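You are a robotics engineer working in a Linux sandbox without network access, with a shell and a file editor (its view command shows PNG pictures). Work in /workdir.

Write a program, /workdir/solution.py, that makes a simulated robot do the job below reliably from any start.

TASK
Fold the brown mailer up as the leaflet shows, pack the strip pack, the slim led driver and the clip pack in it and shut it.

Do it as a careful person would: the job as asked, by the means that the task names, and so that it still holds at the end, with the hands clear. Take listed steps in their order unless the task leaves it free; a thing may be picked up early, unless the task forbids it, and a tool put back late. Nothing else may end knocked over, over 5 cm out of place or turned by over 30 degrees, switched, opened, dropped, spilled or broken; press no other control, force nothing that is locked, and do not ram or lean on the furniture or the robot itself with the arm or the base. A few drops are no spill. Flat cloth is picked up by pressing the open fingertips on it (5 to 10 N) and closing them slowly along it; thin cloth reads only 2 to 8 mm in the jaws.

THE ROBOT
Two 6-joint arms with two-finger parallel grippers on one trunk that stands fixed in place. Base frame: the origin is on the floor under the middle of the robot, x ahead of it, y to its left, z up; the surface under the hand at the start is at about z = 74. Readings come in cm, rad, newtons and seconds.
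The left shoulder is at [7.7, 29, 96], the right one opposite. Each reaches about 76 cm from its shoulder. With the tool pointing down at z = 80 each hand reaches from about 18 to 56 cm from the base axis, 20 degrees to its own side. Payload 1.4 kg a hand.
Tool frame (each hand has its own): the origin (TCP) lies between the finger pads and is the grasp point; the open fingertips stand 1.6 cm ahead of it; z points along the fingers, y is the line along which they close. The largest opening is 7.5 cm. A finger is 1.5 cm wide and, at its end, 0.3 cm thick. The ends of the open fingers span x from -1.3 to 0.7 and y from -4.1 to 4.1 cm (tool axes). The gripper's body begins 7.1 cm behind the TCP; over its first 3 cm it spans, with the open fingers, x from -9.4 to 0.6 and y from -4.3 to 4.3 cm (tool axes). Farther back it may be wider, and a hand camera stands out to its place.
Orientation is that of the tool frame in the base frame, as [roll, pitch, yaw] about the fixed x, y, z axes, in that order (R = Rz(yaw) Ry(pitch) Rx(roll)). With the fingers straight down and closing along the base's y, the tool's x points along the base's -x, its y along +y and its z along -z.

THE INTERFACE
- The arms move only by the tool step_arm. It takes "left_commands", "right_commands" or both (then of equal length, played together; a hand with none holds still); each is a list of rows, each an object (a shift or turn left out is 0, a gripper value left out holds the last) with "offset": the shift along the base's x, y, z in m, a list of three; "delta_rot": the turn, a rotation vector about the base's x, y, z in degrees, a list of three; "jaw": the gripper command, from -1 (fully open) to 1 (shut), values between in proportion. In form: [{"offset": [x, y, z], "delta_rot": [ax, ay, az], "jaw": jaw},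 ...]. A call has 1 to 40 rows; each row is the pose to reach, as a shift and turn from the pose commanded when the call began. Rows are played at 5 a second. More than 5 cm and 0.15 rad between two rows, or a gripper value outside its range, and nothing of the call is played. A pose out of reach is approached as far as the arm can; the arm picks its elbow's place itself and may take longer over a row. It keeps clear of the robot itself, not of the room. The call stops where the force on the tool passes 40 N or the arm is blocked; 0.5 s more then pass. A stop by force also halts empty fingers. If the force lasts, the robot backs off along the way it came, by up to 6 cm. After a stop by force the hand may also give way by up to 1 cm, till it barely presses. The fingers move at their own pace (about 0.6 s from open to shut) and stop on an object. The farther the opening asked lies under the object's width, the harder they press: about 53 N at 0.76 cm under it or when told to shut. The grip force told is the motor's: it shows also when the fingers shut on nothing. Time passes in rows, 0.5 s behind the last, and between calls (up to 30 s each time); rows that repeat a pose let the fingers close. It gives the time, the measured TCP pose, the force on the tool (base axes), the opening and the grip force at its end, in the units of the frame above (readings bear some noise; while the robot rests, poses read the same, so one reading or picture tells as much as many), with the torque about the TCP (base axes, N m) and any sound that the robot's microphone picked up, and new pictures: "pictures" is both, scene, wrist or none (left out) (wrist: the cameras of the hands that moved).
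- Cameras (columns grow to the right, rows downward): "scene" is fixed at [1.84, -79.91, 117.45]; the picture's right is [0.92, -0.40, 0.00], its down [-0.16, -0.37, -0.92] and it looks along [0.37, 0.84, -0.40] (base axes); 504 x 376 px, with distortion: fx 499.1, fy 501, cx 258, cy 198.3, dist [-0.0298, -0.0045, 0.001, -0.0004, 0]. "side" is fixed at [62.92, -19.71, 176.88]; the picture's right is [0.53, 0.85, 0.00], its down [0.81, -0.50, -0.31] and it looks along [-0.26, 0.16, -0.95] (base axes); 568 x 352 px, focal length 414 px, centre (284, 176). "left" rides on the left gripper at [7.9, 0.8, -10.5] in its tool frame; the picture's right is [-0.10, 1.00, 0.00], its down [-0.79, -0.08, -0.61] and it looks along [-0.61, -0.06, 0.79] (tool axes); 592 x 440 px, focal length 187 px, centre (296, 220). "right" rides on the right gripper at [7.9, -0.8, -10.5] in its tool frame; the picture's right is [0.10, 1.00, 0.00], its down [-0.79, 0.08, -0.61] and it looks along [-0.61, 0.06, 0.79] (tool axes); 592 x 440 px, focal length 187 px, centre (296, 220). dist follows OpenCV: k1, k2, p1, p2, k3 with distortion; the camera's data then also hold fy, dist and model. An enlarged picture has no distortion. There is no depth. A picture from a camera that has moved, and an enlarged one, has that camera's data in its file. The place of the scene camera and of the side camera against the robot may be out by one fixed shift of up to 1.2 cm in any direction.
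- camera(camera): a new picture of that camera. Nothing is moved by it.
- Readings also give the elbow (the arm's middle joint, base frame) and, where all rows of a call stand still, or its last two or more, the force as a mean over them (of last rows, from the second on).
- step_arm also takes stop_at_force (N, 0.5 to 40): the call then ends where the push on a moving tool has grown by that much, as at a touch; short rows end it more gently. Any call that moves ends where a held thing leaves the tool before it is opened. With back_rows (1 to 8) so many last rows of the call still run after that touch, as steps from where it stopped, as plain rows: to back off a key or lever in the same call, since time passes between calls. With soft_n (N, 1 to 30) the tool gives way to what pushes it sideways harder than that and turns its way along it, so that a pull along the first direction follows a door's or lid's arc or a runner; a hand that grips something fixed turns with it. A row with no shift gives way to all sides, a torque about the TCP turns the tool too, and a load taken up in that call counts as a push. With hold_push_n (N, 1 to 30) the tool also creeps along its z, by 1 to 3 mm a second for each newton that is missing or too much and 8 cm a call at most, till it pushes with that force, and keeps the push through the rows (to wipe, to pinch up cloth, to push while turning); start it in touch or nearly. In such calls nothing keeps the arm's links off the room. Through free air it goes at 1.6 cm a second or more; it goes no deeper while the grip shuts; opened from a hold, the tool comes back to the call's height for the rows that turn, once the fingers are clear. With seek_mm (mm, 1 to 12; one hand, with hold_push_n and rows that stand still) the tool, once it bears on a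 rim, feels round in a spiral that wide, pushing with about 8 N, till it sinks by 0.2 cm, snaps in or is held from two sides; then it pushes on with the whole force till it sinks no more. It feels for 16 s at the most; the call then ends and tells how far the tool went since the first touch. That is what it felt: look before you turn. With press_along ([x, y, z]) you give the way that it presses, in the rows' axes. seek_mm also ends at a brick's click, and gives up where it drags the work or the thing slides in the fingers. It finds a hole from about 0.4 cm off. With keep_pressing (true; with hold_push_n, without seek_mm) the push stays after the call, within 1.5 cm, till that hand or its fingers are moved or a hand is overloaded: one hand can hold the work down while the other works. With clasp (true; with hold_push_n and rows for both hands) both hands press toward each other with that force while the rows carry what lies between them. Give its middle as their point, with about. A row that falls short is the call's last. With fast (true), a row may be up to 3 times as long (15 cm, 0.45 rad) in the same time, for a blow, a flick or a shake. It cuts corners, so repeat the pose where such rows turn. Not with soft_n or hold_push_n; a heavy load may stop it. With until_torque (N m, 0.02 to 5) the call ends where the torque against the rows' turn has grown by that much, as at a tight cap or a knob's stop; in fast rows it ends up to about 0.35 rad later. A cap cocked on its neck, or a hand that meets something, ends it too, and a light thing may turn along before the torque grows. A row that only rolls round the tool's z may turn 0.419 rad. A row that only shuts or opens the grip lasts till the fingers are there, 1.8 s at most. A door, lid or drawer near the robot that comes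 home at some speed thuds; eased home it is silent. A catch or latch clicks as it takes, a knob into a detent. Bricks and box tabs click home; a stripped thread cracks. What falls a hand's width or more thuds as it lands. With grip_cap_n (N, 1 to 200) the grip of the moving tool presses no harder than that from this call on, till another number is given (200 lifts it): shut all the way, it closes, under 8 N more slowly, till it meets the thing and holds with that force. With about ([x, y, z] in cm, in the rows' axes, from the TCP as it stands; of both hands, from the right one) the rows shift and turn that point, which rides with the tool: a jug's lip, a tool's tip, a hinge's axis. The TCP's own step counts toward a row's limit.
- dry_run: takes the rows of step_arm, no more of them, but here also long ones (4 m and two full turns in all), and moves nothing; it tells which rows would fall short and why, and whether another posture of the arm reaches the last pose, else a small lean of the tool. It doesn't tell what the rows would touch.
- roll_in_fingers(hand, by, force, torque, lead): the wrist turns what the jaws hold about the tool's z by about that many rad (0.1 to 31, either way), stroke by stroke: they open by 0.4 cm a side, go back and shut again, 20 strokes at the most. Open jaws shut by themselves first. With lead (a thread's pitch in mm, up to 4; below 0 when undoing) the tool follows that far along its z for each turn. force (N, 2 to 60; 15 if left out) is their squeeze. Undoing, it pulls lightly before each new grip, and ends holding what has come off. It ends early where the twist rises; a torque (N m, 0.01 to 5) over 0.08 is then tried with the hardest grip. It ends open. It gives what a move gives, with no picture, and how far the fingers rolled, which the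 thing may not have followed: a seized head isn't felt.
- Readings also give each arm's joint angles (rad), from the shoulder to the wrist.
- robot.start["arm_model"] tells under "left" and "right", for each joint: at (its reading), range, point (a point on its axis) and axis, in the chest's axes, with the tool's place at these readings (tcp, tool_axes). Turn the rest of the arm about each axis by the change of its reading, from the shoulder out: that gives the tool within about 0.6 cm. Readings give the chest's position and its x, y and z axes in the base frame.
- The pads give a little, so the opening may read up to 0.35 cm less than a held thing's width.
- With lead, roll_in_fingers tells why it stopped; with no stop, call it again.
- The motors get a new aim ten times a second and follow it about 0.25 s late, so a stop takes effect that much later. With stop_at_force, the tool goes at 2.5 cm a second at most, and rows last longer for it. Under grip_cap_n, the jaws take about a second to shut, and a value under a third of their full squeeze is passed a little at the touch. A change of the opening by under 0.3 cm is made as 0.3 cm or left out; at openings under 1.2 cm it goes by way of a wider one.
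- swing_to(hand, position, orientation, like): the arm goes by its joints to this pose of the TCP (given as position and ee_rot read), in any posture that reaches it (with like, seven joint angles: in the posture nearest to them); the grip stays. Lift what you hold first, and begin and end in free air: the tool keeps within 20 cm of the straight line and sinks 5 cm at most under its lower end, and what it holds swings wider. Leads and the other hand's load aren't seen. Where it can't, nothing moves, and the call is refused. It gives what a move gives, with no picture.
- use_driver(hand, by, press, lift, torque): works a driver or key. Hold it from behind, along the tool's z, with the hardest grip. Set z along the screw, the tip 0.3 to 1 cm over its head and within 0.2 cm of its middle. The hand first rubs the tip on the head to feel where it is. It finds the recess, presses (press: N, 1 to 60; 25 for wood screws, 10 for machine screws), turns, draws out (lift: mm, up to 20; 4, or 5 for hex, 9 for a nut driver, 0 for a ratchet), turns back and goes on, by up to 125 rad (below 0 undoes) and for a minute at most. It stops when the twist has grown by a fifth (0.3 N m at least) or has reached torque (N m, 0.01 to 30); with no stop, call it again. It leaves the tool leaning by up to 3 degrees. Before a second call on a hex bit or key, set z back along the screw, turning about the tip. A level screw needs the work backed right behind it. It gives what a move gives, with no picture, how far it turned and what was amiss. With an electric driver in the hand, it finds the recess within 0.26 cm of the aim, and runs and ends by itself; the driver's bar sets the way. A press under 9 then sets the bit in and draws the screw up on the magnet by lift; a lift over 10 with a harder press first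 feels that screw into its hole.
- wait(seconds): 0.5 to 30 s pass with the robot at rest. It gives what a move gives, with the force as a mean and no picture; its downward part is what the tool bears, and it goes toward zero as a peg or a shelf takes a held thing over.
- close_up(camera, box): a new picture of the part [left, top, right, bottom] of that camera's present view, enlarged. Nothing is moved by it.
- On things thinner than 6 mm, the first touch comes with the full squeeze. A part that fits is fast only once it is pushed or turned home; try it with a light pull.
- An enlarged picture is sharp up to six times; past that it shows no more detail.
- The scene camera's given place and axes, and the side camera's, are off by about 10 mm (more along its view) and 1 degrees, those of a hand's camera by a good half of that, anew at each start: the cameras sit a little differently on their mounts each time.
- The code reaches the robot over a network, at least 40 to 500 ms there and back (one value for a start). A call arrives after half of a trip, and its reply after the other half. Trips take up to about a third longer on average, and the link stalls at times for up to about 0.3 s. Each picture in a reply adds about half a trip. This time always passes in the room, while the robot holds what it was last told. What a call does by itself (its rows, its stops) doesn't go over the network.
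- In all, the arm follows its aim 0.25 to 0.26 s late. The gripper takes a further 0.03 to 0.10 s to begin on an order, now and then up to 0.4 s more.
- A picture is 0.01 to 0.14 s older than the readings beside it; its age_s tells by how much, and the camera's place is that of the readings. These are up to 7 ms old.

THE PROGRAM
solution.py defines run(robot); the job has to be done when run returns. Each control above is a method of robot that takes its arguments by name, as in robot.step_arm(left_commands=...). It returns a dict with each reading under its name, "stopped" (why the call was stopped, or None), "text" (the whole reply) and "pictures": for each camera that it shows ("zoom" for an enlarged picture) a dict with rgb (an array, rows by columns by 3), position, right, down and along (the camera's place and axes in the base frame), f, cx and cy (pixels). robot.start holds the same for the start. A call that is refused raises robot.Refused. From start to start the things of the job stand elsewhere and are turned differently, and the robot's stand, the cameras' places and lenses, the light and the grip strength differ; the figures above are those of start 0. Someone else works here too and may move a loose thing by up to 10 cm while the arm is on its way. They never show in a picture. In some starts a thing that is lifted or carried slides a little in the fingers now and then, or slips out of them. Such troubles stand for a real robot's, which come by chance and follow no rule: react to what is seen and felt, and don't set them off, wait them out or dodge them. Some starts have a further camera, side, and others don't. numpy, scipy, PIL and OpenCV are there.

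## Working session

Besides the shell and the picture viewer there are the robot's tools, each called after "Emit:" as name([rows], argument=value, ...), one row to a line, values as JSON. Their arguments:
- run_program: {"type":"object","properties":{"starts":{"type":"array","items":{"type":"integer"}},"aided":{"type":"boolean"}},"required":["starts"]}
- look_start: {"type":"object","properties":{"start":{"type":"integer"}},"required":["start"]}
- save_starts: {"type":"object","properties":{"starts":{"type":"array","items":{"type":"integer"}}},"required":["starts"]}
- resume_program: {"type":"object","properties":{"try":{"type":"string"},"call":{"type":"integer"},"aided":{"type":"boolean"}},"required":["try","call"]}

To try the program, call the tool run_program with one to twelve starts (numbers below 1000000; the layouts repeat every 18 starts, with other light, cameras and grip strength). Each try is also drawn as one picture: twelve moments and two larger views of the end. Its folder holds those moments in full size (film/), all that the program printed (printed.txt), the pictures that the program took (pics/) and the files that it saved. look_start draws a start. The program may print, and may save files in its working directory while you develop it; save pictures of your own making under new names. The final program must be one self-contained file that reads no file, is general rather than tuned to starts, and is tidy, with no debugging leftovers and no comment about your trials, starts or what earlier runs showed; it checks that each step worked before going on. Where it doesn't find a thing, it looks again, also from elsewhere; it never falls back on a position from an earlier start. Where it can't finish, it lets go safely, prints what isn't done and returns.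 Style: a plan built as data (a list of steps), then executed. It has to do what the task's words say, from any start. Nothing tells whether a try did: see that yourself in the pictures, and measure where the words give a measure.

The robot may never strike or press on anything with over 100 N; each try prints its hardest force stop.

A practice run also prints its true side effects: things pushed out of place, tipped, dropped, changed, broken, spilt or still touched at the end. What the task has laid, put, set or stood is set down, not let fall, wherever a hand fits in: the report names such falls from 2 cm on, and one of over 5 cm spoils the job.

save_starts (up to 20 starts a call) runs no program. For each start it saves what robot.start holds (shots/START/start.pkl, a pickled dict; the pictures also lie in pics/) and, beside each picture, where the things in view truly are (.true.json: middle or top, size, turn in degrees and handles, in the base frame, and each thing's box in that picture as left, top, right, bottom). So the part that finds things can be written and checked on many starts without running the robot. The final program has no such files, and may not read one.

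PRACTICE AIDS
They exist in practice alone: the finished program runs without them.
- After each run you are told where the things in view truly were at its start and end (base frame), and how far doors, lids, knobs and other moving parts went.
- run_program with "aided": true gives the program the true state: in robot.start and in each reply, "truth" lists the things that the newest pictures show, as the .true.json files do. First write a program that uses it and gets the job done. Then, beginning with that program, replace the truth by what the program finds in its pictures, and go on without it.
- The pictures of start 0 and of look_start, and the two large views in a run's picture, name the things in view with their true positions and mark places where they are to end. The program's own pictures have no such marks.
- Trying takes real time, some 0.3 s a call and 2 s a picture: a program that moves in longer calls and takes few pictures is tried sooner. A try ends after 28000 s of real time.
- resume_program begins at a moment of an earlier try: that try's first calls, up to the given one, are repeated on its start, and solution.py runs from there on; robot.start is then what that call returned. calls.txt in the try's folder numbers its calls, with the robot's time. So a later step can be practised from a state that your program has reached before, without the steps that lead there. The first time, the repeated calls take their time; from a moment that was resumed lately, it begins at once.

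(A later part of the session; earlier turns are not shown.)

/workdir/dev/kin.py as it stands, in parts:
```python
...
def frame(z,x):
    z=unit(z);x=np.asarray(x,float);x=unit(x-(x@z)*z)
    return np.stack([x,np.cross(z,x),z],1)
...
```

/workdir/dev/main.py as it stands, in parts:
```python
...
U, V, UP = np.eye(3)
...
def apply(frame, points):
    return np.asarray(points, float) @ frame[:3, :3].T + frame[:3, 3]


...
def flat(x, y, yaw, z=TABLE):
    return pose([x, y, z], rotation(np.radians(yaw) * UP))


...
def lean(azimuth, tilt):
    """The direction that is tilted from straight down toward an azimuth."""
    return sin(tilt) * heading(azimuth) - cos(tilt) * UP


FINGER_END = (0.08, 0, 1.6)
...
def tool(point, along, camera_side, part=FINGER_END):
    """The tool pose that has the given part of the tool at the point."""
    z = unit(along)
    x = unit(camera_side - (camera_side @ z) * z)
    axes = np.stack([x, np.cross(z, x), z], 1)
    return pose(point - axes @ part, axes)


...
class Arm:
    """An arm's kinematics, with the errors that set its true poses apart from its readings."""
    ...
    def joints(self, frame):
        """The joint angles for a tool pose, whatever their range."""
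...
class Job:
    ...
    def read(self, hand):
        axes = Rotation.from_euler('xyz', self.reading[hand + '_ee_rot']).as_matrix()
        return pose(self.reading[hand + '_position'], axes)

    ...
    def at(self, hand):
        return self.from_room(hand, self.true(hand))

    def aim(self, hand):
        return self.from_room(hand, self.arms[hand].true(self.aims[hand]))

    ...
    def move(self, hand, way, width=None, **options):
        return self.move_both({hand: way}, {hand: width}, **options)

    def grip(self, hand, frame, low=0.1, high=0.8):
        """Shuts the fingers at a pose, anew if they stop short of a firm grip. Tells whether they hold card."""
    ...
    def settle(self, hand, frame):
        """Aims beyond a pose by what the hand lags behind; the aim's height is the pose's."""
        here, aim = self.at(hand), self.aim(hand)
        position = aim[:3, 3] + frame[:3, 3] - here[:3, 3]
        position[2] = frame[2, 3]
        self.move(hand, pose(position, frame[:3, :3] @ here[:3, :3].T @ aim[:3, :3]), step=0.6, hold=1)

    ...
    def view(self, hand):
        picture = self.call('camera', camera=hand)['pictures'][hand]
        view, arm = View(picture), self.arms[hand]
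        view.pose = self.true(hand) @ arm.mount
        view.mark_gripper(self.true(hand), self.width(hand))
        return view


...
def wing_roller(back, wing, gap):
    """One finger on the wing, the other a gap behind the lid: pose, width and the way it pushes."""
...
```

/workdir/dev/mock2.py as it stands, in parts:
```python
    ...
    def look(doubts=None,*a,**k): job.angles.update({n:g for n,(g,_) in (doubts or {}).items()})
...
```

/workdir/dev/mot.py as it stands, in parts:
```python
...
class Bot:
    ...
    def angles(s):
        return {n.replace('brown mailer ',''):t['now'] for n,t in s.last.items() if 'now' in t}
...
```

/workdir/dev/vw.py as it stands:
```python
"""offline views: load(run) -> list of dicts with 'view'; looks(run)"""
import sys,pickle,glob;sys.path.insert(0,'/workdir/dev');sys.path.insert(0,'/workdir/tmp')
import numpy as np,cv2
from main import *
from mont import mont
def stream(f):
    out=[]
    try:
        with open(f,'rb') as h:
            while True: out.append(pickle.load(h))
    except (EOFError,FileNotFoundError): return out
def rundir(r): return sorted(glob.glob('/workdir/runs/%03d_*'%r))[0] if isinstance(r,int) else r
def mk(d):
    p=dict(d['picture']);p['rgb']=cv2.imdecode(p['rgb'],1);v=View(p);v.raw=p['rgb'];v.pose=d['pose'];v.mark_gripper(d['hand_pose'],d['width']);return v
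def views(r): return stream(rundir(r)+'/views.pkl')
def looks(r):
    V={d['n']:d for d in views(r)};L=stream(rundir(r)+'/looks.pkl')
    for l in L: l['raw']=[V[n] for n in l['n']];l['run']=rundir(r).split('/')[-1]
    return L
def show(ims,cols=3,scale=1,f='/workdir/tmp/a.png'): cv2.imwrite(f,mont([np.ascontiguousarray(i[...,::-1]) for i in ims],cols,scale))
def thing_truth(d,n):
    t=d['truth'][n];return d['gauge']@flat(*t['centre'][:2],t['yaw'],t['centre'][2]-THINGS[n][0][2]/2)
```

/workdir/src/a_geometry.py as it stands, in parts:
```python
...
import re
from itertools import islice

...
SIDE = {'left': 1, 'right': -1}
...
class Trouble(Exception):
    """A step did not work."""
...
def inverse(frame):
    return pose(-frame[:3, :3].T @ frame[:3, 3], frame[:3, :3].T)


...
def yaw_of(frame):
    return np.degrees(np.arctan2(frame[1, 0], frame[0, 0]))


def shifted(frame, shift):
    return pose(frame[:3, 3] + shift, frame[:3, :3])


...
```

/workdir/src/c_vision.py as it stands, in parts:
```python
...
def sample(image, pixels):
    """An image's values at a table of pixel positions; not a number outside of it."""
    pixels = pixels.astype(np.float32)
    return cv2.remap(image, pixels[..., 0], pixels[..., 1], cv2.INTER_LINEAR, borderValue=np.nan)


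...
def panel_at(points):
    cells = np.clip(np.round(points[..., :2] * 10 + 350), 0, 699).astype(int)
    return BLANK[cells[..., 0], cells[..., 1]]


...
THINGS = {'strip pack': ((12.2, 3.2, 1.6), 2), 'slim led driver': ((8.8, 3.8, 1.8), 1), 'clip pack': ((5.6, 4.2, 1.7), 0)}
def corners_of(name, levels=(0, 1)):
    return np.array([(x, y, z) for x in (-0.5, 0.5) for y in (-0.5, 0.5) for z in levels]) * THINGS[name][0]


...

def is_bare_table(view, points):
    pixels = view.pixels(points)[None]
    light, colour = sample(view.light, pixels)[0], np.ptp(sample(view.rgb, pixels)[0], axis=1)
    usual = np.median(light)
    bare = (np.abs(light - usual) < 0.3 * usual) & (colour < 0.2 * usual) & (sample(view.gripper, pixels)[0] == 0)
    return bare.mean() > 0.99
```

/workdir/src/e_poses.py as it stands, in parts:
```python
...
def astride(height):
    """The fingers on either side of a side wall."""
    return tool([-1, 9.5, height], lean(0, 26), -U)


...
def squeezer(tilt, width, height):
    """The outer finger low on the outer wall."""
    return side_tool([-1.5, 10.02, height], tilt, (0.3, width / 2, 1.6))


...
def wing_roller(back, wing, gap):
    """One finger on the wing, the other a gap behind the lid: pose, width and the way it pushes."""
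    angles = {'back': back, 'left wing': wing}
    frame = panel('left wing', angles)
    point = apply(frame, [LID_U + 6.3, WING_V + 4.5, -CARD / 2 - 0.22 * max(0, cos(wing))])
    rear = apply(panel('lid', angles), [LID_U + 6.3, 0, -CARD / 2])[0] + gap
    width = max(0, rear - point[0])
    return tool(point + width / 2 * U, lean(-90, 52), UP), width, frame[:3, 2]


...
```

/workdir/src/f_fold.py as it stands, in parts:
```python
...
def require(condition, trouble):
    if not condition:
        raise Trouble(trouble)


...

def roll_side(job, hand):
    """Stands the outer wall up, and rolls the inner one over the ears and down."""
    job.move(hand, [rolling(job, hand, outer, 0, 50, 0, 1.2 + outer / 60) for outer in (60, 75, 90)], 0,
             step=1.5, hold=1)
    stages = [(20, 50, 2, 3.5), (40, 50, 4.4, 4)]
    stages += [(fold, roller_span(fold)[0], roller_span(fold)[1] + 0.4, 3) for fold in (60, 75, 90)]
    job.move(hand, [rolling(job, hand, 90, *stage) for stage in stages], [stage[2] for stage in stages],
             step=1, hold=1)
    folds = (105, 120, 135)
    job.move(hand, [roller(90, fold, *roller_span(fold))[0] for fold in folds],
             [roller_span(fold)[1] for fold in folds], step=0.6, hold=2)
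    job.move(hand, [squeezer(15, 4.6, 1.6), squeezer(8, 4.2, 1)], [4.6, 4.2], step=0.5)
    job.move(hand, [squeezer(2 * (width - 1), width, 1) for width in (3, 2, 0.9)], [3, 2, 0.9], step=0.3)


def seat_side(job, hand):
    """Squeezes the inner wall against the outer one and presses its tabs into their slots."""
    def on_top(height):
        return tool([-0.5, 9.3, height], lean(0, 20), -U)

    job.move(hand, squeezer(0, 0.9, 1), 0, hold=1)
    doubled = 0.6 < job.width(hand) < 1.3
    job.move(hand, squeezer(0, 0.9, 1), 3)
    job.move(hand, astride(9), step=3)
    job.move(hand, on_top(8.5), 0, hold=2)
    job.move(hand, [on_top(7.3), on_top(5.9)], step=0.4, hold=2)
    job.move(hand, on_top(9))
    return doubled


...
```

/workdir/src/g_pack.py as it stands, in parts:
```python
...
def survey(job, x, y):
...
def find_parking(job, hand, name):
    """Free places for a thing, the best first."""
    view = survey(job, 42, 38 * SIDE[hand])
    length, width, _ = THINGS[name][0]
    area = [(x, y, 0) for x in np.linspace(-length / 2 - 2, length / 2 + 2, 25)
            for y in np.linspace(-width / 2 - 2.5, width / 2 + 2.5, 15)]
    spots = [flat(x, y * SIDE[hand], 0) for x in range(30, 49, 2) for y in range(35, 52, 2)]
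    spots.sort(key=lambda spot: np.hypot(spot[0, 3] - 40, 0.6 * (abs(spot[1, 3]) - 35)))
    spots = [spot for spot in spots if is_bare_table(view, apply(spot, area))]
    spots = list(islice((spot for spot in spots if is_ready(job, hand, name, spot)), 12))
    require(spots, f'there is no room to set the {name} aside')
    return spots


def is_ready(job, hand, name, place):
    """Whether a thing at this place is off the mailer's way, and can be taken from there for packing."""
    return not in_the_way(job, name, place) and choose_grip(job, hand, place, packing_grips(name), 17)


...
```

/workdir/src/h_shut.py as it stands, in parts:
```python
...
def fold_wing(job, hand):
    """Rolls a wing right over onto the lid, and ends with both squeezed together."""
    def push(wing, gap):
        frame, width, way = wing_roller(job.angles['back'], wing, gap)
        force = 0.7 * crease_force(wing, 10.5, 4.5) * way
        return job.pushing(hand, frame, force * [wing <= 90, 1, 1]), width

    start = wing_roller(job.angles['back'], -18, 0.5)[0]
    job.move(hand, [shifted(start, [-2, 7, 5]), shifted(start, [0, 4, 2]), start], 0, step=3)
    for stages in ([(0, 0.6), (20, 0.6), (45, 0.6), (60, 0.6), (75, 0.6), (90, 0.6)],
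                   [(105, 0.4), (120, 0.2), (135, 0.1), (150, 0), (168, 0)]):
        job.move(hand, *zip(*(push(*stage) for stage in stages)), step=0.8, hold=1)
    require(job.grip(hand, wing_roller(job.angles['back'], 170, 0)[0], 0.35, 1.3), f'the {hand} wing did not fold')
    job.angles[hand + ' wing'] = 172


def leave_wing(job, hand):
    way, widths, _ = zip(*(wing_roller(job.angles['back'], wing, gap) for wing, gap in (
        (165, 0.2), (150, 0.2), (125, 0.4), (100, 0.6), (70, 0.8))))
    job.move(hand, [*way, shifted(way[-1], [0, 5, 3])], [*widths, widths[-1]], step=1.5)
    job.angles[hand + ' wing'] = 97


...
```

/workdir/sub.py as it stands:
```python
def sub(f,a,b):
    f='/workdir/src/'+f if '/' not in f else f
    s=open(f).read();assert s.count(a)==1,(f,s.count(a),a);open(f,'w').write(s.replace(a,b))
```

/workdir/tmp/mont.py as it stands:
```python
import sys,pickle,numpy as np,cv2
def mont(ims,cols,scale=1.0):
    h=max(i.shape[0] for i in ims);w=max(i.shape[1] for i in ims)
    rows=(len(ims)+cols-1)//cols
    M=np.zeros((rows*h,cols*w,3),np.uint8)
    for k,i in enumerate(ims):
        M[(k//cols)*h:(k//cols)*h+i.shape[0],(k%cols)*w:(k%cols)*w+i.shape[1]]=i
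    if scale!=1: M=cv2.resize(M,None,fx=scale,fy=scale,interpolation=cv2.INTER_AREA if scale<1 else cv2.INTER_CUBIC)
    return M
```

```bash
cd /workdir && grep -n "heard" runs/079_start14/log.txt runs/079_start0/log.txt runs/076_start2/log.txt | cut -c1-150; grep -n "Rtop\|Rinner" runs/079_start14/log.txt | sed 's/lag\[[-0. 1]*\] //g' | cut -c1-200 | tail -8; ls runs/079_start14; python3 - <<'E'
import sys;sys.path.insert(0,'/workdir/dev')
from vw import *
V=views('/workdir/runs/079_start14')
for k,t in V[-1]['truth'].items():
    if 'right' in k or 'lid' in k or k=='brown mailer' or 'tuck' in k or 'strip' in k: print(k,{a:b for a,b in t.items() if a!='name'})
E
```

```text
runs/079_start14/log.txt:205:   !! #252 step_arm ['heard: click, click']
runs/079_start0/log.txt:170:   !! #214 step_arm ['heard: click, click']
runs/079_start0/log.txt:196:   !! #241 step_arm ['heard: click, click']
runs/076_start2/log.txt:84:   !! #197 step_arm ['heard: click, click']
runs/076_start2/log.txt:106:   !! #220 step_arm ['heard: click, click']
172:#217 370s roll_side:1204 R[-1.4 7.8 4.9] lag[0.3 -0.6 0.6] F[0 -0 1] w7.28 Router=90 Rtop=70 Rinner=12
173:#218 372s roll_side:1207 R[-1.0 7.9 3.8] lag[0.3 -0.4 0.1] F[-2 3 2] w4.00 Rtop=100 Rinner=26
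174:#219 374s roll_side:1209 R[-0.8 7.8 1.6] lag[0.5 -0.2 0.2] F[-1 3 3] w4.08 Rinner=48
175:#220 376s roll_side:1210 R[-0.8 9.2 1.3] lag[0.5 -0.4 0.3] F[-0 0 7] w0.90 Rtop=70 Rinner=110
185:#230 389s hold_locked_side:1244/grip:683 R[-1.0 9.6 2.9] F[-0 1 2] w0.86 Rtop=76 Rinner=104
270:#331 555s fold_wing:1500 R[3.7 8.5 13.2] lag[0.2 0.1 -0.4] F[-2 2 -1] w5.34 box[-0.7 -0.0 -0.9] lid=0 Rwing=94 Rinner=102 st[36.6 1.4 75.1 -99.0 0.0] sl[42.2 3.4 75.2 83.0 0.0] cl[41.7 -3.1 75.2 -
303:#363 615s shut_lid:1545 L[7.9 9.7 11.8] lag[-0.2 0.3 -0.4] F[-1 -1 -1] w0.00 box[-0.5 -0.1 1.4] Rtop=78
309:final {'back': 91, 'Linner': 96, 'Rbe': 90, 'Ltop': 84, 'Louter': 90, 'lid': 91, 'Lfe': 90, 'Router': 90, 'Rwing': 103, 'Rtop': 78, 'Lbe': 90, 'tuck': 89, 'Lwing': 101, 'Rinner': 101, 'front': 86,
calls.txt
film
film.png
log.txt
looks.pkl
pics
printed.txt
solution.py
views.pkl
brown mailer {'centre': [39.3, 1.1, 74.1], 'size': [19.6, 11.8, 0.3], 'yaw': -93.0, 'tilt': 0, 'foot_top_z': [74.0, 74.3]}
strip pack {'centre': [36.2, 1.0, 75.1], 'size': [12.2, 3.2, 1.6], 'yaw': -97.0, 'tilt': 0, 'foot_top_z': [74.3, 75.9]}
brown mailer right back ear {'centre': [42.0, -8.5, 77.4], 'handles': [[39.9, -8.5, 76.9]], 'moves': 'turns', 'axis': [0.01, 0.0, -1.0], 'pivot': [44.6, -8.7, 77.6], 'now': 89.5, 'shut_open': [90.0, 0.0]}
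brown mailer lid {'centre': [39.3, 1.1, 80.6], 'moves': 'turns', 'axis': [-0.05, -1.0, 0.0], 'pivot': [45.0, 0.8, 80.8], 'now': 91.0, 'shut_open': [90.0, 0.0]}
brown mailer right outer wall {'centre': [38.8, -8.8, 77.5], 'moves': 'turns', 'axis': [-1.0, 0.05, 0.0], 'pivot': [38.8, -8.8, 74.1], 'now': 89.7, 'shut_open': [90.0, 0.0]}
brown mailer right lid wing {'centre': [39.0, -7.1, 78.2], 'handles': [[37.9, -6.5, 75.7]], 'moves': 'turns', 'axis': [1.0, -0.05, 0.04], 'pivot': [39.1, -7.6, 80.6], 'now': 103.1, 'shut_open': [90.0, 0.0]}
brown mailer right wall top {'centre': [38.8, -8.4, 80.9], 'moves': 'turns', 'axis': [-1.0, 0.05, 0.0], 'pivot': [38.8, -8.8, 80.9], 'now': 78.0, 'shut_open': [90.0, 0.0]}
brown mailer tuck flap {'centre': [33.6, 1.3, 77.4], 'handles': [[33.7, 1.3, 75.2]], 'moves': 'turns', 'axis': [-0.05, -1.0, 0.0], 'pivot': [33.6, 1.3, 80.4], 'now': 88.6, 'shut_open': [90.0, 0.0]}
brown mailer left lid wing {'centre': [39.7, 9.3, 78.2], 'handles': [[38.6, 8.9, 75.7]], 'moves': 'turns', 'axis': [-1.0, 0.05, -0.04], 'pivot': [39.9, 9.7, 80.6], 'now': 100.9, 'shut_open': [90.0, 0.0]}
brown mailer right inner wall {'centre': [38.9, -8.1, 77.7], 'handles': [[38.9, -8.0, 75.2]], 'moves': 'turns', 'axis': [-1.0, 0.05, 0.0], 'pivot': [38.9, -8.1, 81.0], 'now': 101.2, 'shut_open': [90.0, 0.0]}
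brown mailer right front ear {'centre': [35.4, -8.3, 77.5], 'handles': [[37.4, -8.4, 77.3]], 'moves': 'turns', 'axis': [-0.06, 0.0, 1.0], 'pivot': [32.7, -8.1, 77.6], 'now': 89.5, 'shut_open': [90.0, 0.0]}
```

```bash
cd /workdir && sed 's/lag\[[-0. 1]*\] //g' runs/079_start14/log.txt | awk '/: hold both walls/,/: lock the left/' | cut -c1-170; grep -o "front=[0-9]*" runs/079_start14/log.txt | tr '\n' ' '; python3 - <<'E'
import sys;sys.path.insert(0,'/workdir/dev')
from vw import *
for r in ('076_start2','079_start0','079_start14'):
  for l in looks('/workdir/runs/'+r):
    if 'lock' in l['title'] or 'both' in l['title'] or 'let go' in l['title']: print(r,l['title'],l['n'],{k.replace('right ','R').replace('left ','L'):round(v,1) for k,v in l['angles'].items() if k in('front','back','base') or 'top' in k or 'inner' in k})
E
```

```text
=== call 194, 335 s: hold both walls
#195 338s hold_both_walls:1164 L[14.1 7.4 15.8] lag[-0.2 0.1 0.1] F[0 0 1] w0.00 
#196 340s hold_both_walls:1165 L[7.3 7.5 17.3] lag[-0.2 0.2 -0.1] F[5 -0 -1] w0.00 back=89
#197 342s hold_both_walls:1166 L[8.4 13.6 20.0] lag[-0.1 0.2 -0.5] F[-0 -1 -2] w0.00 
#198 343s hold_both_walls:1167 L[-7.0 15.1 20.9] F[3 -0 0] w0.00 
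  LOOK hold_both_walls:1168 0.2s err[-0.04 0.16 -0.34] back 89/89 front 89/90 
#201 346s hold_both_walls:1171 L[0.9 9.7 8.2] lag[-0.1 0.2 -0.0] F[-1 0 0] w3.50 
#202 348s hold_both_walls:1172 L[0.8 9.7 1.1] lag[-0.2 0.2 -0.1] F[-0 -1 2] w3.50 
#203 349s hold_both_walls:1173/grip:683 L[0.9 9.6 1.1] F[0 -0 1] w0.22 Lfe=87 Lbe=87
#204 350s hold_both_walls:1174/let_go:692 R[-5.7 4.7 2.7] F[-2 2 2] w3.02 
#205 352s hold_both_walls:1174/let_go:693 R[-5.6 8.6 8.4] lag[0.2 -0.1 -0.2] F[3 -2 -2] w3.02 
=== call 206, 353 s: lock the right side
#207 356s lock_side:1229 R[-6.8 14.8 20.8] lag[0.2 -0.2 -0.2] F[2 -1 -1] w0.00 
  LOOK lock_side:1231 0.2s err[0.02 0.02 -0.24] back 89/89 
#210 358s raise_side:1187 L[0.8 9.5 3.3] lag[-0.3 0.2 -0.4] F[0 1 -3] w0.22 R[-2.6 27.0 5.9] F[-3 -1 2] w0.00 box[-0.3 0.3 -0.8] Lfe=89 Lbe=89
#211 361s raise_side:1188 R[-2.3 22.3 0.5] lag[0.2 0.3 -0.4] F[-1 2 2] w0.00 box[-0.1 1.0 -0.9] Lfe=90 Router=2
#212 362s raise_side:1189 L[1.1 10.0 1.2] lag[0.0 0.7 0.0] F[-2 4 3] w0.22 R[-1.1 21.0 3.1] lag[0.2 0.2 -0.4] F[-2 1 0] w0.00 box[0.3 1.3 -0.6] Lfe=93 Router=8 Rtop=10 Lb
#213 364s raise_side:1190 R[-1.1 17.9 8.2] lag[0.2 0.1 -0.2] F[1 2 -3] w0.00 box[0.0 0.9 -1.0] Router=35
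  LOOK lock_side:1234 0.2s err[0.16 0.15 -0.47] Router 36/35 
#216 367s roll_side:1200 R[-1.5 9.8 11.6] lag[-0.1 0.0 -0.3] F[-2 1 -0] w0.00 Router=85 Rtop=7 Rinner=6
#217 370s roll_side:1204 R[-1.4 7.8 4.9] lag[0.3 -0.6 0.6] F[0 -0 1] w7.28 Router=90 Rtop=70 Rinner=12
#218 372s roll_side:1207 R[-1.0 7.9 3.8] lag[0.3 -0.4 0.1] F[-2 3 2] w4.00 Rtop=100 Rinner=26
#219 374s roll_side:1209 R[-0.8 7.8 1.6] lag[0.5 -0.2 0.2] F[-1 3 3] w4.08 Rinner=48
#220 376s roll_side:1210 R[-0.8 9.2 1.3] lag[0.5 -0.4 0.3] F[-0 0 7] w0.90 Rtop=70 Rinner=110
#221 376s seat_side:1218 R[-0.8 9.3 1.3] lag[0.5 -0.3 0.2] F[2 -2 10] w0.84 box[0.1 0.2 -1.4] 
#222 378s seat_side:1220 R[-0.7 9.3 1.5] lag[0.6 -0.2 0.4] F[-2 2 1] w3.04 
#223 379s seat_side:1221 R[-0.9 9.5 8.8] lag[0.1 -0.0 -0.2] F[0 -1 -1] w3.04 Lfe=92 Lbe=91
#224 381s seat_side:1222 R[-0.4 9.3 8.4] F[-3 2 0] w0.00 
#225 383s seat_side:1223 R[-0.3 9.2 6.7] lag[0.2 -0.1 0.8] F[-3 2 19] w0.00 
#226 384s seat_side:1224 R[-0.3 9.2 8.7] lag[0.2 -0.1 -0.3] F[0 0 -1] w0.00 
=== call 227, 385 s: hold the right side
#228 386s hold_locked_side:1242 R[-1.0 9.4 8.8] lag[-0.0 -0.1 -0.2] F[2 -2 -1] w3.00 box[0.1 -0.3 -0.7] 
#229 387s hold_locked_side:1243 R[-0.9 9.3 3.0] lag[0.1 -0.2 -0.0] F[-1 -0 1] w3.00 box[0.1 -0.3 -0.7] 
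#230 389s hold_locked_side:1244/grip:683 R[-1.0 9.6 2.9] F[-0 1 2] w0.86 Rtop=76 Rinner=104
#231 390s hold_locked_side:1245/let_go:692 L[1.1 9.0 1.0] lag[-0.0 0.2 -0.1] F[-1 0 0] w3.02 Lbe=85 front=83
#232 391s hold_locked_side:1245/let_go:693 L[-2.9 8.8 6.8] F[2 -2 -1] w3.02 
=== call 233, 392 s: lock the left side
front=26 front=43 front=35 front=44 front=88 front=86 front=88 front=89 front=83 front=86 076_start2 hold both walls [171, 172] {'Rtop': -0.0, 'Rinner': -0.0, 'front': 87.5, 'back': 87.7, 'Ltop': 0.0, 'Linner': -0.0, 'base': 0}
076_start2 lock the right side [180, 181] {'Rtop': -0.0, 'Rinner': -0.0, 'front': 87.5, 'back': 87.8, 'Ltop': -0.0, 'Linner': -0.0, 'base': 0}
076_start2 lock the right side [186, 187] {'Rtop': 9.6, 'Rinner': 8.6, 'front': 87.5, 'back': 88.0, 'Ltop': -0.0, 'Linner': -0.0, 'base': 0}
076_start2 lock the left side [207, 208] {'Rtop': 86.3, 'Rinner': 94.2, 'front': 87.1, 'back': 87.9, 'Ltop': -0.0, 'Linner': -0.0, 'base': 0}
076_start2 lock the left side [213, 214] {'Rtop': 87.0, 'Rinner': 93.5, 'front': 87.1, 'back': 88.0, 'Ltop': 9.0, 'Linner': 8.0, 'base': 0}
076_start2 let go of the box [231, 232] {'Rtop': 86.5, 'Rinner': 92.9, 'front': 88.6, 'back': 88.0, 'Ltop': 93.2, 'Linner': 86.2, 'base': 0}
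079_start0 hold both walls [188, 189] {'Ltop': -0.0, 'Linner': -0.0, 'front': 88.4, 'Rtop': -0.0, 'Rinner': -0.0, 'back': 88.0, 'base': 0}
079_start0 lock the right side [197, 198] {'Ltop': -0.0, 'Linner': -0.0, 'front': 88.3, 'Rtop': -0.0, 'Rinner': -0.0, 'back': 88.0, 'base': 0}
079_start0 lock the right side [203, 204] {'Ltop': -0.0, 'Linner': -0.0, 'front': 88.2, 'Rtop': 9.0, 'Rinner': 8.1, 'back': 87.9, 'base': 0}
079_start0 lock the left side [224, 225] {'Ltop': -0.0, 'Linner': -0.0, 'front': 87.9, 'Rtop': 93.4, 'Rinner': 87.1, 'back': 87.9, 'base': 0}
079_start0 lock the left side [230, 231] {'Ltop': 9.0, 'Linner': 8.0, 'front': 87.9, 'Rtop': 93.9, 'Rinner': 86.6, 'back': 87.9, 'base': 0}
079_start0 let go of the box [247, 248] {'Ltop': 80.5, 'Linner': 98.8, 'front': 87.8, 'Rtop': 92.6, 'Rinner': 86.8, 'back': 87.9, 'base': 0}
079_start14 hold both walls [199, 200] {'back': 89.2, 'Linner': -0.0, 'Ltop': -0.0, 'Rtop': -0.0, 'Rinner': -0.0, 'front': 89.6, 'base': 0}
079_start14 lock the right side [208, 209] {'back': 89.0, 'Linner': -0.0, 'Ltop': -0.0, 'Rtop': -0.0, 'Rinner': -0.0, 'front': 89.3, 'base': 0}
079_start14 lock the right side [214, 215] {'back': 88.9, 'Linner': -0.0, 'Ltop': -0.0, 'Rtop': 9.9, 'Rinner': 8.9, 'front': 89.3, 'base': 0}
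079_start14 lock the left side [235, 236] {'back': 88.7, 'Linner': -0.0, 'Ltop': -0.0, 'Rtop': 76.5, 'Rinner': 103.8, 'front': 83.1, 'base': 0}
079_start14 lock the left side [241, 242] {'back': 88.7, 'Linner': 8.4, 'Ltop': 9.3, 'Rtop': 76.8, 'Rinner': 103.5, 'front': 83.1, 'base': 0}
079_start14 let go of the box [258, 259] {'back': 88.7, 'Linner': 95.3, 'Ltop': 84.0, 'Rtop': 76.3, 'Rinner': 102.9, 'front': 83.2, 'base': 0}
```

```bash
cd /workdir && cat dev/mock2.py | head -80; grep -n "!!" runs/079_start14/log.txt | cut -c1-250 | tail -8; sed 's/lag\[[-0. 1]*\] //g' runs/079_start14/log.txt | awk '/: hold the lid/,/END/' | grep -v '!!' | sed 's/ st\[.*//' | cut -c1-170
```

```text
"""kinematic mock of the whole plan: python3 dev/mock2.py [layout...] [-v]"""
import sys,pickle,traceback;sys.path.insert(0,'/workdir/dev')
import numpy as np
import main as M
from main import *
import clear,card
lay=pickle.load(open('/workdir/tmp/lay.pkl','rb'));IT=pickle.load(open('/workdir/tmp/items.pkl','rb'))
V_='-v' in sys.argv
def where():
    s=[f for f in traceback.extract_stack() if 'main.py' in f.filename and f.name not in('move','move_both','travel','play','grip','let_go','settle','release')]
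    return '%s:%d'%(s[-1].name,s[-1].lineno)
def sim(s):
    st=pickle.load(open(f'/workdir/shots/{s}/start.pkl','rb'))
    class R:
        start=st
        class Refused(Exception): pass
    job=Job(R);job.reading=dict(st);job.place=flat(*lay[s]);true_things={n:flat(*v) for n,v in IT[s].items()};job.things=dict(true_things);W={h:7.5 for h in SIDE};T=[0];held={}
    job.reading['text']=''
    def play(rows,widths,**o):
        out=[]
        for h,way in rows.items():
            m=[job.arms[h].margin(f) for f in way];k=int(np.argmin(m))
            if m[k]<.08:
                try:q=job.arms[h].joints(way[k]);j=np.argmin(np.minimum(q-Arm.LOW,Arm.HIGH-q))+1
                except Trouble:j=0
                out.append('%s margin %.2f j%d row %d/%d'%(h,m[k],j,k,len(way)))
        n=len(next(iter(rows.values())));worst=9;xmin=99
        for k in sorted({*range(0,n,2),n-1}):
            P={h:clear.hand_parts(h,rows[h][k] if h in rows else job.aims[h],widths[h][k] if h in widths else W[h],np.eye(4)) for h in SIDE}
            if np.linalg.norm(P['left']['rail'].mean(0)-P['right']['rail'].mean(0))<32: worst=min(worst,clear.gap(*P.values()))
            for h in rows:
                A=np.concatenate([v for n_,v in P[h].items() if n_!='arm']);A=A[(A[:,2]<95)&(np.abs(A[:,1])<40)]
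                if len(A): xmin=min(xmin,A[:,0].min())
        for h,way in rows.items():
            for n_,p in true_things.items():
                if h in held and held[h][0]==n_: continue
                d=9
                for k in range(n):
                    if np.linalg.norm(way[k][:3,3]-p[:3,3])>22: continue
                    A=np.concatenate(list(clear.hand_parts(h,way[k],widths[h][k] if h in widths else W[h],np.eye(4)).values()))
                    Q=np.abs(apply(inverse(p),A)-[0,0,THINGS[n_][0][2]/2])-np.array(THINGS[n_][0])/2;d=min(d,np.linalg.norm(np.maximum(Q,0),axis=1).min())
                if d<1.5 and not any(k in where() for k in('pick','set_aside','pack')): out.append('%s near %s %.1f'%(h,n_,d))
        if V_ and 'pick' in where() and 'grip_cap_n' in o: out.append('%s at %s tool %s x %s'%(h,np.round(way[-1][:3,3]),np.round(way[-1][:3,2],2),np.round(way[-1][:3,0],1)))
        if worst<1.5: out.append('gap %.1f'%worst)
        
        for h,way in rows.items():
            job.aims[h]=way[-1];job.reading[h+'_position']=way[-1][:3,3];job.reading[h+'_ee_rot']=Rotation.from_matrix(way[-1][:3,:3]).as_euler('xyz')
            if h in widths:
                W[h]=widths[h][-1];near=[n_ for n_,p in true_things.items() if np.linalg.norm(p[:3,3]-way[-1][:3,3])<3.5]
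                if W[h]==0 and near and 'grip_cap_n' in o:
                    held[h]=(near[0],inverse(way[-1])@true_things[near[0]]);W[h]=THINGS[near[0]][0][int(abs(way[-1][:3,1]@true_things[near[0]][:3,1])>.7)]
                elif h in held and o.get('grip_cap_n')==200:
                    n_,rel=held.pop(h);p=way[-1]@rel;true_things[n_]=flat(*p[:2,3],yaw_of(p))
                    out.append('put %s %s'%(n_[:5],np.round(p[:2,3])))
                job.reading[h+'_width']=max(W[h],.7 if any(k in where() for k in('locked','wing','seat')) else .2)
        T[0]+=n*.2+.9
        out=[o_ for o_ in out if V_ or not('0.01 j6' in o_ or '0.04 j4' in o_ or 'put' in o_ and 'pack:' in where())]
        if out: print('  ',where(),*out)
        return False
    job.play=play;job.call=lambda c,**k:{'text':''};job.view=lambda h:T.__setitem__(0,T[0]+.3)
    def look(doubts=None,*a,**k): job.angles.update({n:g for n,(g,_) in (doubts or {}).items()})
    job.look=look
    M.find_thing=lambda v,n,*a:true_things[n];M.is_bare_table=lambda v,p:all(np.linalg.norm(p[:,:2]-apply(q,corners_of(n))[:,None,:2],axis=2).min()>.5 for n,q in true_things.items()) and not (panel_at(apply(inverse(job.place),p))>=0).any()
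    M.find_blank=lambda v:(job.place,1);M.find_fingertips=lambda *a:None;M.solve_errors=lambda *a:np.zeros(14)
    class F:
        matches=0
        def __init__(s,*a):pass
    M.Fit=F
    print('layout',s,np.round(lay[s]),first_grip(job))
    for title,step,*a in PLAN:
        if V_: print(title,round(T[0]))
        if title.replace(' ','_') in sys.argv: break
        try: step(job,*a)
        except Trouble as t: print('  STOP',title,t);break
for s in [int(a) for a in sys.argv[1:] if a.isdigit()] or range(18): sim(s)
272:   !! #333 step_arm ['right hand out of reach, approached as far as the arm can: row 1 (row 1: joint 6 at its end (1 is at the shoulder); short by 0.6 cm and 0.017 rad)']
273:   !! #334 step_arm ['right hand out of reach, approached as far as the arm can: row 1 (row 1: joint 6 at its end (1 is at the shoulder); short by 0.5 cm and 0.017 rad)']
274:   !! #335 step_arm ['right hand out of reach, approached as far as the arm can: row 1 (row 1: joint 6 at its end (1 is at the shoulder); short by 0.5 cm and 0.017 rad)']
276:   !! #336 step_arm ['right hand out of reach, approached as far as the arm can: row 1 (row 1: joint 6 at its end (1 is at the shoulder); short by 0.3 cm and 0.017 rad)']
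277:   !! #337 step_arm ['right hand out of reach, approached as far as the arm can: row 1 (row 1: joint 6 at its end (1 is at the shoulder); short by 0.4 cm and 0.035 rad)']
278:   !! #338 step_arm ['right hand out of reach, approached as far as the arm can: row 1 (row 1: joint 6 at its end (1 is at the shoulder); short by 0.4 cm and 0.035 rad)']
286:   !! #345 step_arm ['right hand out of reach, approached as far as the arm can: row 1 (row 1: joint 6 at its end (1 is at the shoulder); short by 0.3 cm and 0.035 rad)']
287:   !! #346 step_arm ['right hand out of reach, approached as far as the arm can: row 1 (row 1: joint 6 at its end (1 is at the shoulder); short by 0.3 cm and 0.017 rad)']
=== call 314, 521 s: hold the lid
#315 522s hold_lid:1456 L[-7.3 15.1 20.9] lag[-0.3 0.1 -0.1] F[3 0 1] w5.96 R[-7.1 14.8 20.9] lag[-0.1 -0.2 -0.1] F[-2 1 -0] w6.00 
  LOOK hold_lid:1458 0.2s err[-0.05 -0.07 0.03] back 89/89 lid -0/-0 
#318 527s hold_lid:1460 L[5.9 14.7 20.9] lag[-0.3 0.2 -0.1] F[-6 -2 -0] w4.96 
#319 529s hold_lid:1461 L[5.9 6.9 15.0] lag[-0.2 0.2 0.1] F[0 1 0] w4.96 
#320 530s hold_lid:1462/grip:683 L[6.0 6.9 14.9] lag[-0.2 0.2 0.0] F[-0 -0 2] w0.22 box[-0.4 -0.0 -0.5] lid=2
=== call 321, 531 s: fold the tuck flap
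#322 534s fold_tuck:1478 R[8.4 -0.0 22.7] F[-7 3 -1] w0.00 box[-0.3 0.0 -0.2] sl[42.7 3.4 75.2 85.0 0.0]
#323 538s fold_tuck:1479 R[2.4 0.1 21.8] lag[1.9 -0.7 0.3] F[8 -2 3] w0.00 box[-0.7 0.1 -3.6] lid=4 tuck=29 Lwing=2
#324 540s fold_tuck:1480 R[2.6 -0.1 17.5] lag[0.3 -0.7 1.4] F[-1 5 10] w0.00 box[-0.4 0.0 -2.0] lid=2 tuck=100 cl[42.2 -3.2 75.2 -6.0 0.0]
#325 544s fold_tuck:1481 R[2.0 8.9 26.9] lag[0.1 -0.2 -0.2] F[5 -1 1] w0.00 box[-0.4 0.0 -1.8] tuck=51
#326 545s fold_tuck:1482 R[-7.1 14.8 20.9] lag[-0.1 -0.2 -0.1] F[3 -1 0] w0.00 box[-0.3 0.0 -1.4] 
  LOOK fold_tuck:1483 0.2s err[-0.16 -0.16 -0.05] back 92/90 tuck 50/51 
=== call 329, 546 s: fold the wings
#330 551s fold_wing:1497 R[7.4 12.7 13.2] F[0 -0 2] w0.00 sl[42.8 3.3 75.2 84.0 0.0]
#331 555s fold_wing:1500 R[3.7 8.5 13.2] lag[0.2 0.1 -0.4] F[-2 2 -1] w5.34 box[-0.7 -0.0 -0.9] lid=0 Rwing=94 Rinner=102
#335 560s fold_wing:1500 R[4.9 4.6 13.4] F[-3 2 1] w1.10 box[-0.5 0.0 -0.1] Rwing=169
#338 562s fold_wing:1501/grip:683 R[5.0 4.6 13.4] F[-4 2 -0] w0.70 box[-0.5 0.1 -0.4] Rwing=172
#339 564s fold_wings:1515/let_go:692 L[5.5 7.1 14.7] lag[-0.2 0.2 -0.3] F[3 0 -1] w4.04 box[-0.5 0.2 -0.9] sl[42.5 3.6 75.2 83.0 0.0]
#340 565s fold_wings:1515/let_go:693 L[5.5 14.2 20.4] lag[-0.1 0.2 -0.0] F[-5 -2 0] w4.04 box[-0.5 0.3 -1.2]
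#341 567s fold_wing:1497 L[7.1 13.0 12.9] lag[-0.2 0.2 -0.3] F[4 2 0] w0.00 box[-0.5 0.3 -1.6] 
#342 570s fold_wing:1500 L[3.4 8.8 13.0] lag[-0.2 0.4 -0.5] F[4 2 -0] w5.08 box[-1.1 0.4 -0.2] lid=-2 Lwing=93
#343 573s fold_wing:1500 L[5.0 4.5 13.3] lag[0.0 0.3 -0.1] F[-3 1 1] w1.20 box[-1.0 0.2 -0.6] Lwing=168
#344 574s fold_wing:1501/grip:683 L[5.1 4.5 13.3] lag[-0.0 0.2 0.1] F[-2 2 1] w0.80 box[-1.1 0.2 0.3] Lwing=172
#347 579s leave_wing:1508 R[4.2 15.5 15.8] lag[0.3 0.1 -0.3] F[2 1 -2] w5.22 box[-0.9 -0.1 1.4] lid=0 Rwing=103
#348 582s leave_wing:1508 L[3.8 15.6 16.0] lag[-0.2 0.1 -0.0] F[-3 -2 0] w5.18 box[-0.6 -0.2 0.2] Lwing=101 sl[42.4 3.3 75.2 84.0 0.0]
#349 585s fold_wings:1519 L[-7.2 15.1 20.9] lag[-0.2 0.1 -0.1] F[3 1 0] w5.18 R[-6.9 15.0 21.1] F[3 -0 -0] w5.22 box[-0.6 -0.2 0.2] 
  LOOK fold_wings:1520 0.2s err[0.15 -0.03 -0.19] back 91/90 lid 0/0 tuck 49/50 Lwing 100/101 Rwing 102/103 
=== call 352, 587 s: shut the lid
#353 590s shut_lid:1527 L[6.5 1.6 3.9] lag[-0.2 0.1 -0.1] F[4 1 -1] w0.00 box[-0.5 -0.1 0.7]
#354 595s shut_lid:1530 R[5.7 -3.0 21.7] F[-4 4 -2] w4.62 box[-0.5 -0.1 1.0] 
#355 598s shut_lid:1531 R[-2.0 -3.1 13.8] lag[-0.2 -0.1 0.3] F[-0 -0 3] w5.72 box[-0.5 -0.1 0.7] back=91 lid=41 tuck=80
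#356 600s shut_lid:1537 L[6.5 1.6 3.9] F[5 -1 -2] w0.00 R[-2.8 -2.9 12.3] lag[-0.6 0.1 0.0] F[1 -3 3] w5.04 box[-0.4 -0.1 1.0] lid=48 tuck=86
#357 601s shut_lid:1537 L[6.7 1.6 3.9] lag[0.0 0.2 -0.2] F[2 -0 -1] w0.00 R[-2.7 -3.0 11.1] F[-1 -3 3] w4.76 lid=53 tuck=97
#358 602s shut_lid:1537 L[6.8 1.6 3.9] lag[0.2 0.2 -0.3] F[7 1 -2] w0.00 R[-2.7 -3.0 10.4] lag[-1.0 0.1 -0.3] F[-1 -2 2] w4.48 lid=58 tuck=104
#359 604s shut_lid:1537 L[6.8 1.6 3.9] lag[0.3 0.2 -0.3] F[6 1 -2] w0.00 R[-2.9 -3.0 9.5] lag[-1.0 0.1 -0.5] F[-1 -3 1] w4.48 lid=63
#360 605s shut_lid:1537 L[6.8 1.5 4.0] lag[0.5 0.3 -0.3] F[7 2 -2] w0.00 R[-2.9 -2.9 8.8] lag[-0.8 0.2 -0.4] F[-3 -1 2] w4.82 lid=66
#361 611s shut_lid:1542 R[-4.5 -3.4 6.6] lag[1.0 -0.4 0.5] F[1 -0 3] w7.40 box[-0.4 -0.1 1.0] lid=91 tuck=89
#362 613s shut_lid:1544 R[-5.0 -2.8 12.9] lag[0.3 0.2 -0.1] F[1 -1 -2] w7.40 box[-0.5 -0.1 1.4]
#363 615s shut_lid:1545 L[7.9 9.7 11.8] lag[-0.2 0.3 -0.4] F[-1 -1 -1] w0.00 box[-0.5 -0.1 1.4] Rtop=78
#364 618s shut_lid:1546 L[-7.0 15.1 20.9] F[2 -0 -1] w0.00 R[-6.6 15.1 21.0] lag[0.4 0.1 0.0] F[3 -1 0] w7.40 box[-0.5 -0.1 1.2] 
  LOOK shut_lid:1547 0.3s err[0.18 0.01 -0.12] lid 148/91 tuck 90/89 FIXED lid 
=== call 367, 620 s: withdraw
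#368 621s withdraw:1553 L[-7.1 20.2 23.7] lag[-0.1 0.2 -0.3] F[1 -0 -2] w7.48 R[-6.8 20.1 23.9] lag[0.2 0.1 -0.1] F[-1 -1 -2] w7.40 
=== call 369, 622 s: END
```

```bash
cd /workdir && cat > tmp/t2.py <<'E'
import sys;sys.path.insert(0,'/workdir/dev')
from main import *
arm=Arm('left',np.eye(4))
for az in (-90,-85,-95):
 for roll in (0,6,-6):
  out=[]
  for wing in (-18,45,90,135,170):
    f=wing_roller(90,wing,.3)[0];p=apply(f,FINGER_END)
    f=tool(p,lean(az,52),UP)@flat(0,0,roll,0)
    q=np.array([arm.joints(flat(x,y,yaw)@f) for x in(39,41) for y in (-1,1) for yaw in(-3,3)])
    m=np.minimum(q-Arm.LOW,Arm.HIGH-q).min(0);out.append('j%d %.2f'%(m.argmin()+1,m.min()))
  print(az,roll,out)
E
python3 tmp/t2.py; python3 dev/mock2.py 0
```

```text
-90 0 ['j6 0.38', 'j6 0.33', 'j6 0.19', 'j6 0.06', 'j6 0.03']
-90 6 ['j6 0.48', 'j6 0.44', 'j6 0.30', 'j6 0.17', 'j6 0.14']
-90 -6 ['j6 0.27', 'j6 0.23', 'j6 0.08', 'j6 -0.05', 'j6 -0.08']
-85 0 ['j6 0.23', 'j6 0.19', 'j6 0.04', 'j6 -0.08', 'j6 -0.11']
-85 6 ['j6 0.34', 'j6 0.29', 'j6 0.15', 'j6 0.03', 'j6 0.00']
-85 -6 ['j6 0.12', 'j6 0.08', 'j6 -0.07', 'j6 -0.19', 'j6 -0.22']
-95 0 ['j4 0.39', 'j6 0.48', 'j6 0.33', 'j6 0.21', 'j6 0.17']
-95 6 ['j4 0.37', 'j4 0.50', 'j6 0.44', 'j6 0.32', 'j6 0.28']
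-95 -6 ['j4 0.40', 'j6 0.37', 'j6 0.23', 'j6 0.10', 'j6 0.06']
layout 0 [ 34.  -2. -21.] ('right', 0, 22)
   set_aside:1406 put strip [ 40. -39.]
   set_aside:1406 put clip  [38. 45.]
   slide_to_front:1449 right near strip pack 0.0
   slide_to_front:1450 right near strip pack 0.0
```

```bash
cd /workdir && python3 - <<'E'
from sub import sub
sub('c_vision.py','''def is_bare_table(view, points):
    pixels = view.pixels(points)[None]
    light, colour = sample(view.light, pixels)[0], np.ptp(sample(view.rgb, pixels)[0], axis=1)
    usual = np.median(light)
    bare = (np.abs(light - usual) < 0.3 * usual) & (colour < 0.2 * usual) & (sample(view.gripper, pixels)[0] == 0)
    return bare.mean() > 0.99
''','''def bare_table(view, points, besides):
    """Which of the points are seen to be bare table, apart from the body with the given corners."""
    colour, own = np.ptp(view.rgb, axis=2), np.zeros_like(view.light)
    cv2.fillConvexPoly(own, cv2.convexHull(view.pixels(besides).round().astype(np.int32)), 1)
    own = cv2.dilate(own, np.ones((15, 15)))
    light, colour, gripper, own = (sample(image, view.pixels(points)) for image in (view.light, colour, view.gripper, own))
    usual = np.median(light[(gripper == 0) & (own == 0) & (colour < 0.2 * light)])
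    return (own > 0) | (gripper == 0) & (np.abs(light - usual) < 0.35 * usual) & (colour < 0.2 * usual)
''')
sub('g_pack.py','''    view = survey(job, 42, 38 * SIDE[hand])
    length, width, _ = THINGS[name][0]
    area = [(x, y, 0) for x in np.linspace(-length / 2 - 2, length / 2 + 2, 25)
            for y in np.linspace(-width / 2 - 2.5, width / 2 + 2.5, 15)]
    spots = [flat(x, y * SIDE[hand], 0) for x in range(30, 49, 2) for y in range(35, 52, 2)]
    spots.sort(key=lambda spot: np.hypot(spot[0, 3] - 40, 0.6 * (abs(spot[1, 3]) - 35)))
    spots = [spot for spot in spots if is_bare_table(view, apply(spot, area))]
    spots = list(islice((spot for spot in spots if is_ready(job, hand, name, spot)), 12))
''','''    length, width, _ = THINGS[name][0]
    area = [(x, y, 0) for x in np.linspace(-length / 2 - 2, length / 2 + 2, 25)
            for y in np.linspace(-width / 2 - 2.5, width / 2 + 2.5, 15)]
    spots = [flat(x, y * SIDE[hand], yaw) for x in range(30, 53, 2) for y in range(35, 54, 2) for yaw in (0, -20, 20)]
    spots.sort(key=lambda spot: np.hypot(spot[0, 3] - 40, 0.6 * (abs(spot[1, 3]) - 35)) + abs(yaw_of(spot)) / 4)
    points, body = np.array([apply(spot, area) for spot in spots]), apply(job.things[name], corners_of(name))
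    bare = np.any([bare_table(survey(job, x, 42 * SIDE[hand]), points, body) for x in (44, 31)], 0).mean(1) > 0.99
    spots = list(islice((spot for spot in compress(spots, bare) if is_ready(job, hand, name, spot)), 12))
''')
sub('a_geometry.py','from itertools import islice','from itertools import compress, islice')
sub('e_poses.py','''    return tool(point + width / 2 * U, lean(-90, 52), UP), width, frame[:3, 2]''','''    return tool(point + width / 2 * U, lean(-94, 52), UP), width, frame[:3, 2]''')
sub('f_fold.py','''    def on_top(height):
        return tool([-0.5, 9.3, height], lean(0, 20), -U)

    job.move(hand, squeezer(0, 0.9, 1), 0, hold=1)
    doubled = 0.6 < job.width(hand) < 1.3
    job.move(hand, squeezer(0, 0.9, 1), 3)
    job.move(hand, astride(9), step=3)
    job.move(hand, on_top(8.5), 0, hold=2)
    job.move(hand, [on_top(7.3), on_top(5.9)], step=0.4, hold=2)
    job.move(hand, on_top(9))
    return doubled
''','''    for v in (9.25, 9.05, 9.4, 9.15):
        on_top = tool([-0.5, v, 7.7], lean(0, 20), -U)
        require(job.grip(hand, squeezer(0, 0.9, 1), 0.6, 1.3), f'the {hand} inner wall did not roll down')
        job.move(hand, squeezer(0, 0.9, 1), 3)
        job.move(hand, astride(9), step=3)
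        job.move(hand, shifted(on_top, UP), 0, hold=2)
        job.look()
        job.move(hand, on_top, step=1)
        job.settle(hand, on_top)
        job.move(hand, shifted(job.aim(hand), -1.9 * UP), step=0.4, hold=2)
        bears = job.at(hand)[2, 3] - job.aim(hand)[2, 3] > 0.35
        job.move(hand, shifted(on_top, 1.5 * UP))
        if bears and job.heard.count('click') >= 2:
            return
        job.move(hand, astride(9), 3, hold=1)
        job.move(hand, [astride(3), squeezer(0, 0.9, 1)], step=1.5)
    raise Trouble(f'the {hand} tabs did not click home')
''')
sub('f_fold.py','''    roll_side(job, hand)
    seat_side(job, hand)
    job.angles.update({hand + ' outer': 90, hand + ' top': 90, hand + ' inner': 90})
''','''    roll_side(job, hand)
    job.angles.update({hand + ' outer': 90, hand + ' top': 90, hand + ' inner': 90})
    seat_side(job, hand)
''')
sub('h_shut.py','''                   [(105, 0.4), (120, 0.2), (135, 0.1), (150, 0), (168, 0)]):''','''                   [(105, 0.4), (120, 0.2), (135, 0.1), (150, 0), (162, 0)]):''')
sub('h_shut.py','''    require(job.grip(hand, wing_roller(job.angles['back'], 170, 0)[0], 0.35, 1.3), f'the {hand} wing did not fold')
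    job.angles[hand + ' wing'] = 172
''','')
sub('h_shut.py','''        (165, 0.2), (150, 0.2), (125, 0.4), (100, 0.6), (70, 0.8))))''','''        (150, 0.2), (125, 0.4), (100, 0.6), (70, 0.8))))''')
s=open('dev/mock2.py').read()
a=s.index('M.is_bare_table=');b=s.index('\n',a)
s=s[:a]+"M.bare_table=lambda v,p,body:np.all([(np.abs(apply(inverse(q),p)[...,:2])>np.array(THINGS[n][0][:2])/2).any(-1) for n,q in true_things.items() if np.linalg.norm(q[:2,3]-body.mean(0)[:2])>1],0)&(panel_at(apply(inverse(job.place),p))<0)&(np.abs(p[...,1])<56)"+s[b:]
s=s.replace("job.play=play;job.call","job.play=play;type(job).heard=property(lambda s:'click click',lambda s,v:None);job.call")
open('dev/mock2.py','w').write(s)
E
python3 build.py fix=1 && time python3 dev/mock2.py 2>&1 | grep -v slide_to_front
```

```text
layout 0 [ 34.  -2. -21.] ('right', 0, 22)
   set_aside:1414 put strip [ 40. -39.]
   set_aside:1414 put clip  [38. 45.]
  STOP lock the right side the right tabs did not click home
layout 1 [ 30. -14. -14.] ('right', 0, 22)
   set_aside:1414 put strip [ 42. -49.]
   set_aside:1414 put slim  [40. 35.]
   set_aside:1414 put clip  [40. 43.]
  STOP lock the right side the right tabs did not click home
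layout 2 [36.  6. -7.] ('right', 0, 22)
   set_aside:1414 put strip [ 40. -35.]
  STOP lock the right side the right tabs did not click home
layout 3 [ 27. -10. -22.] ('right', 0, 22)
   set_aside:1414 put slim  [40. 35.]
   set_aside:1414 put clip  [40. 43.]
  STOP lock the right side the right tabs did not click home
layout 4 [28.  2. -1.] ('right', 0, 22)
   set_aside:1414 put strip [ 40. -35.]
   set_aside:1414 put slim  [40. 35.]
   set_aside:1414 put clip  [40. 43.]
  STOP lock the right side the right tabs did not click home
layout 5 [ 42.  -4. -17.] ('right', 0, 22)
   set_aside:1414 put strip [ 38. -39.]
   set_aside:1414 put slim  [40. 35.]
   set_aside:1414 put clip  [40. 43.]
  STOP lock the right side the right tabs did not click home
layout 6 [ 31.  -9. -16.] ('right', 0, 22)
   set_aside:1414 put strip [ 40. -45.]
   set_aside:1414 put slim  [40. 35.]
   set_aside:1414 put clip  [40. 43.]
  STOP lock the right side the right tabs did not click home
layout 7 [ 31.   9. -36.] ('right', 24, 22)
   set_aside:1414 put strip [ 40. -35.]
   set_aside:1414 put slim  [38. 37.]
   pry_ear:989 gap 1.3
  STOP lock the right side the right tabs did not click home
layout 8 [32.  0. 21.] ('left', 0, 22)
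   set_aside:1414 put strip [ 40. -35.]
  STOP lock the right side the right tabs did not click home
layout 9 [ 33. -17.   2.] ('left', 0, 22)
   set_aside:1414 put slim  [40. 35.]
   set_aside:1414 put clip  [40. 43.]
  STOP lock the right side the right tabs did not click home
layout 10 [35.  0. -7.] ('right', 0, 22)
   set_aside:1414 put strip [ 40. -35.]
  STOP lock the right side the right tabs did not click home
layout 11 [44. -2. -5.] ('right', 0, 0)
   set_aside:1414 put strip [ 40. -35.]
   set_aside:1414 put slim  [40. 37.]
   set_aside:1414 put clip  [40. 45.]
  STOP lock the right side the right tabs did not click home
layout 12 [33. -3. 14.] ('left', 0, 22)
   set_aside:1414 put strip [ 40. -35.]
   set_aside:1414 put slim  [40. 35.]
   set_aside:1414 put clip  [40. 43.]
  STOP lock the right side the right tabs did not click home
layout 13 [31.  5.  6.] ('left', 0, 22)
   set_aside:1414 put strip [ 40. -35.]
   set_aside:1414 put clip  [48. 41.]
  STOP lock the right side the right tabs did not click home
layout 14 [ 27.  -4. -32.] ('right', 33, 22)
   set_aside:1414 put strip [ 42. -39.]
   set_aside:1414 put slim  [40. 35.]
   set_aside:1414 put clip  [40. 43.]
  STOP lock the right side the right tabs did not click home
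layout 15 [ 33.  -3. -13.] ('right', 0, 22)
   set_aside:1414 put strip [ 40. -41.]
   set_aside:1414 put slim  [40. 35.]
   set_aside:1414 put clip  [40. 43.]
  STOP lock the right side the right tabs did not click home
layout 16 [ 38.   4. -25.] ('right', 0, 22)
   set_aside:1414 put strip [ 40. -37.]
   set_aside:1414 put clip  [38. 35.]
  STOP lock the right side the right tabs did not click home
layout 17 [ 34.   9. -32.] ('right', 0, 22)
   set_aside:1414 put strip [ 40. -35.]
   set_aside:1414 put clip  [40. 37.]
  STOP lock the right side the right tabs did not click home
real	4m14.358s
user	4m12.992s
sys	0m0.898s
```

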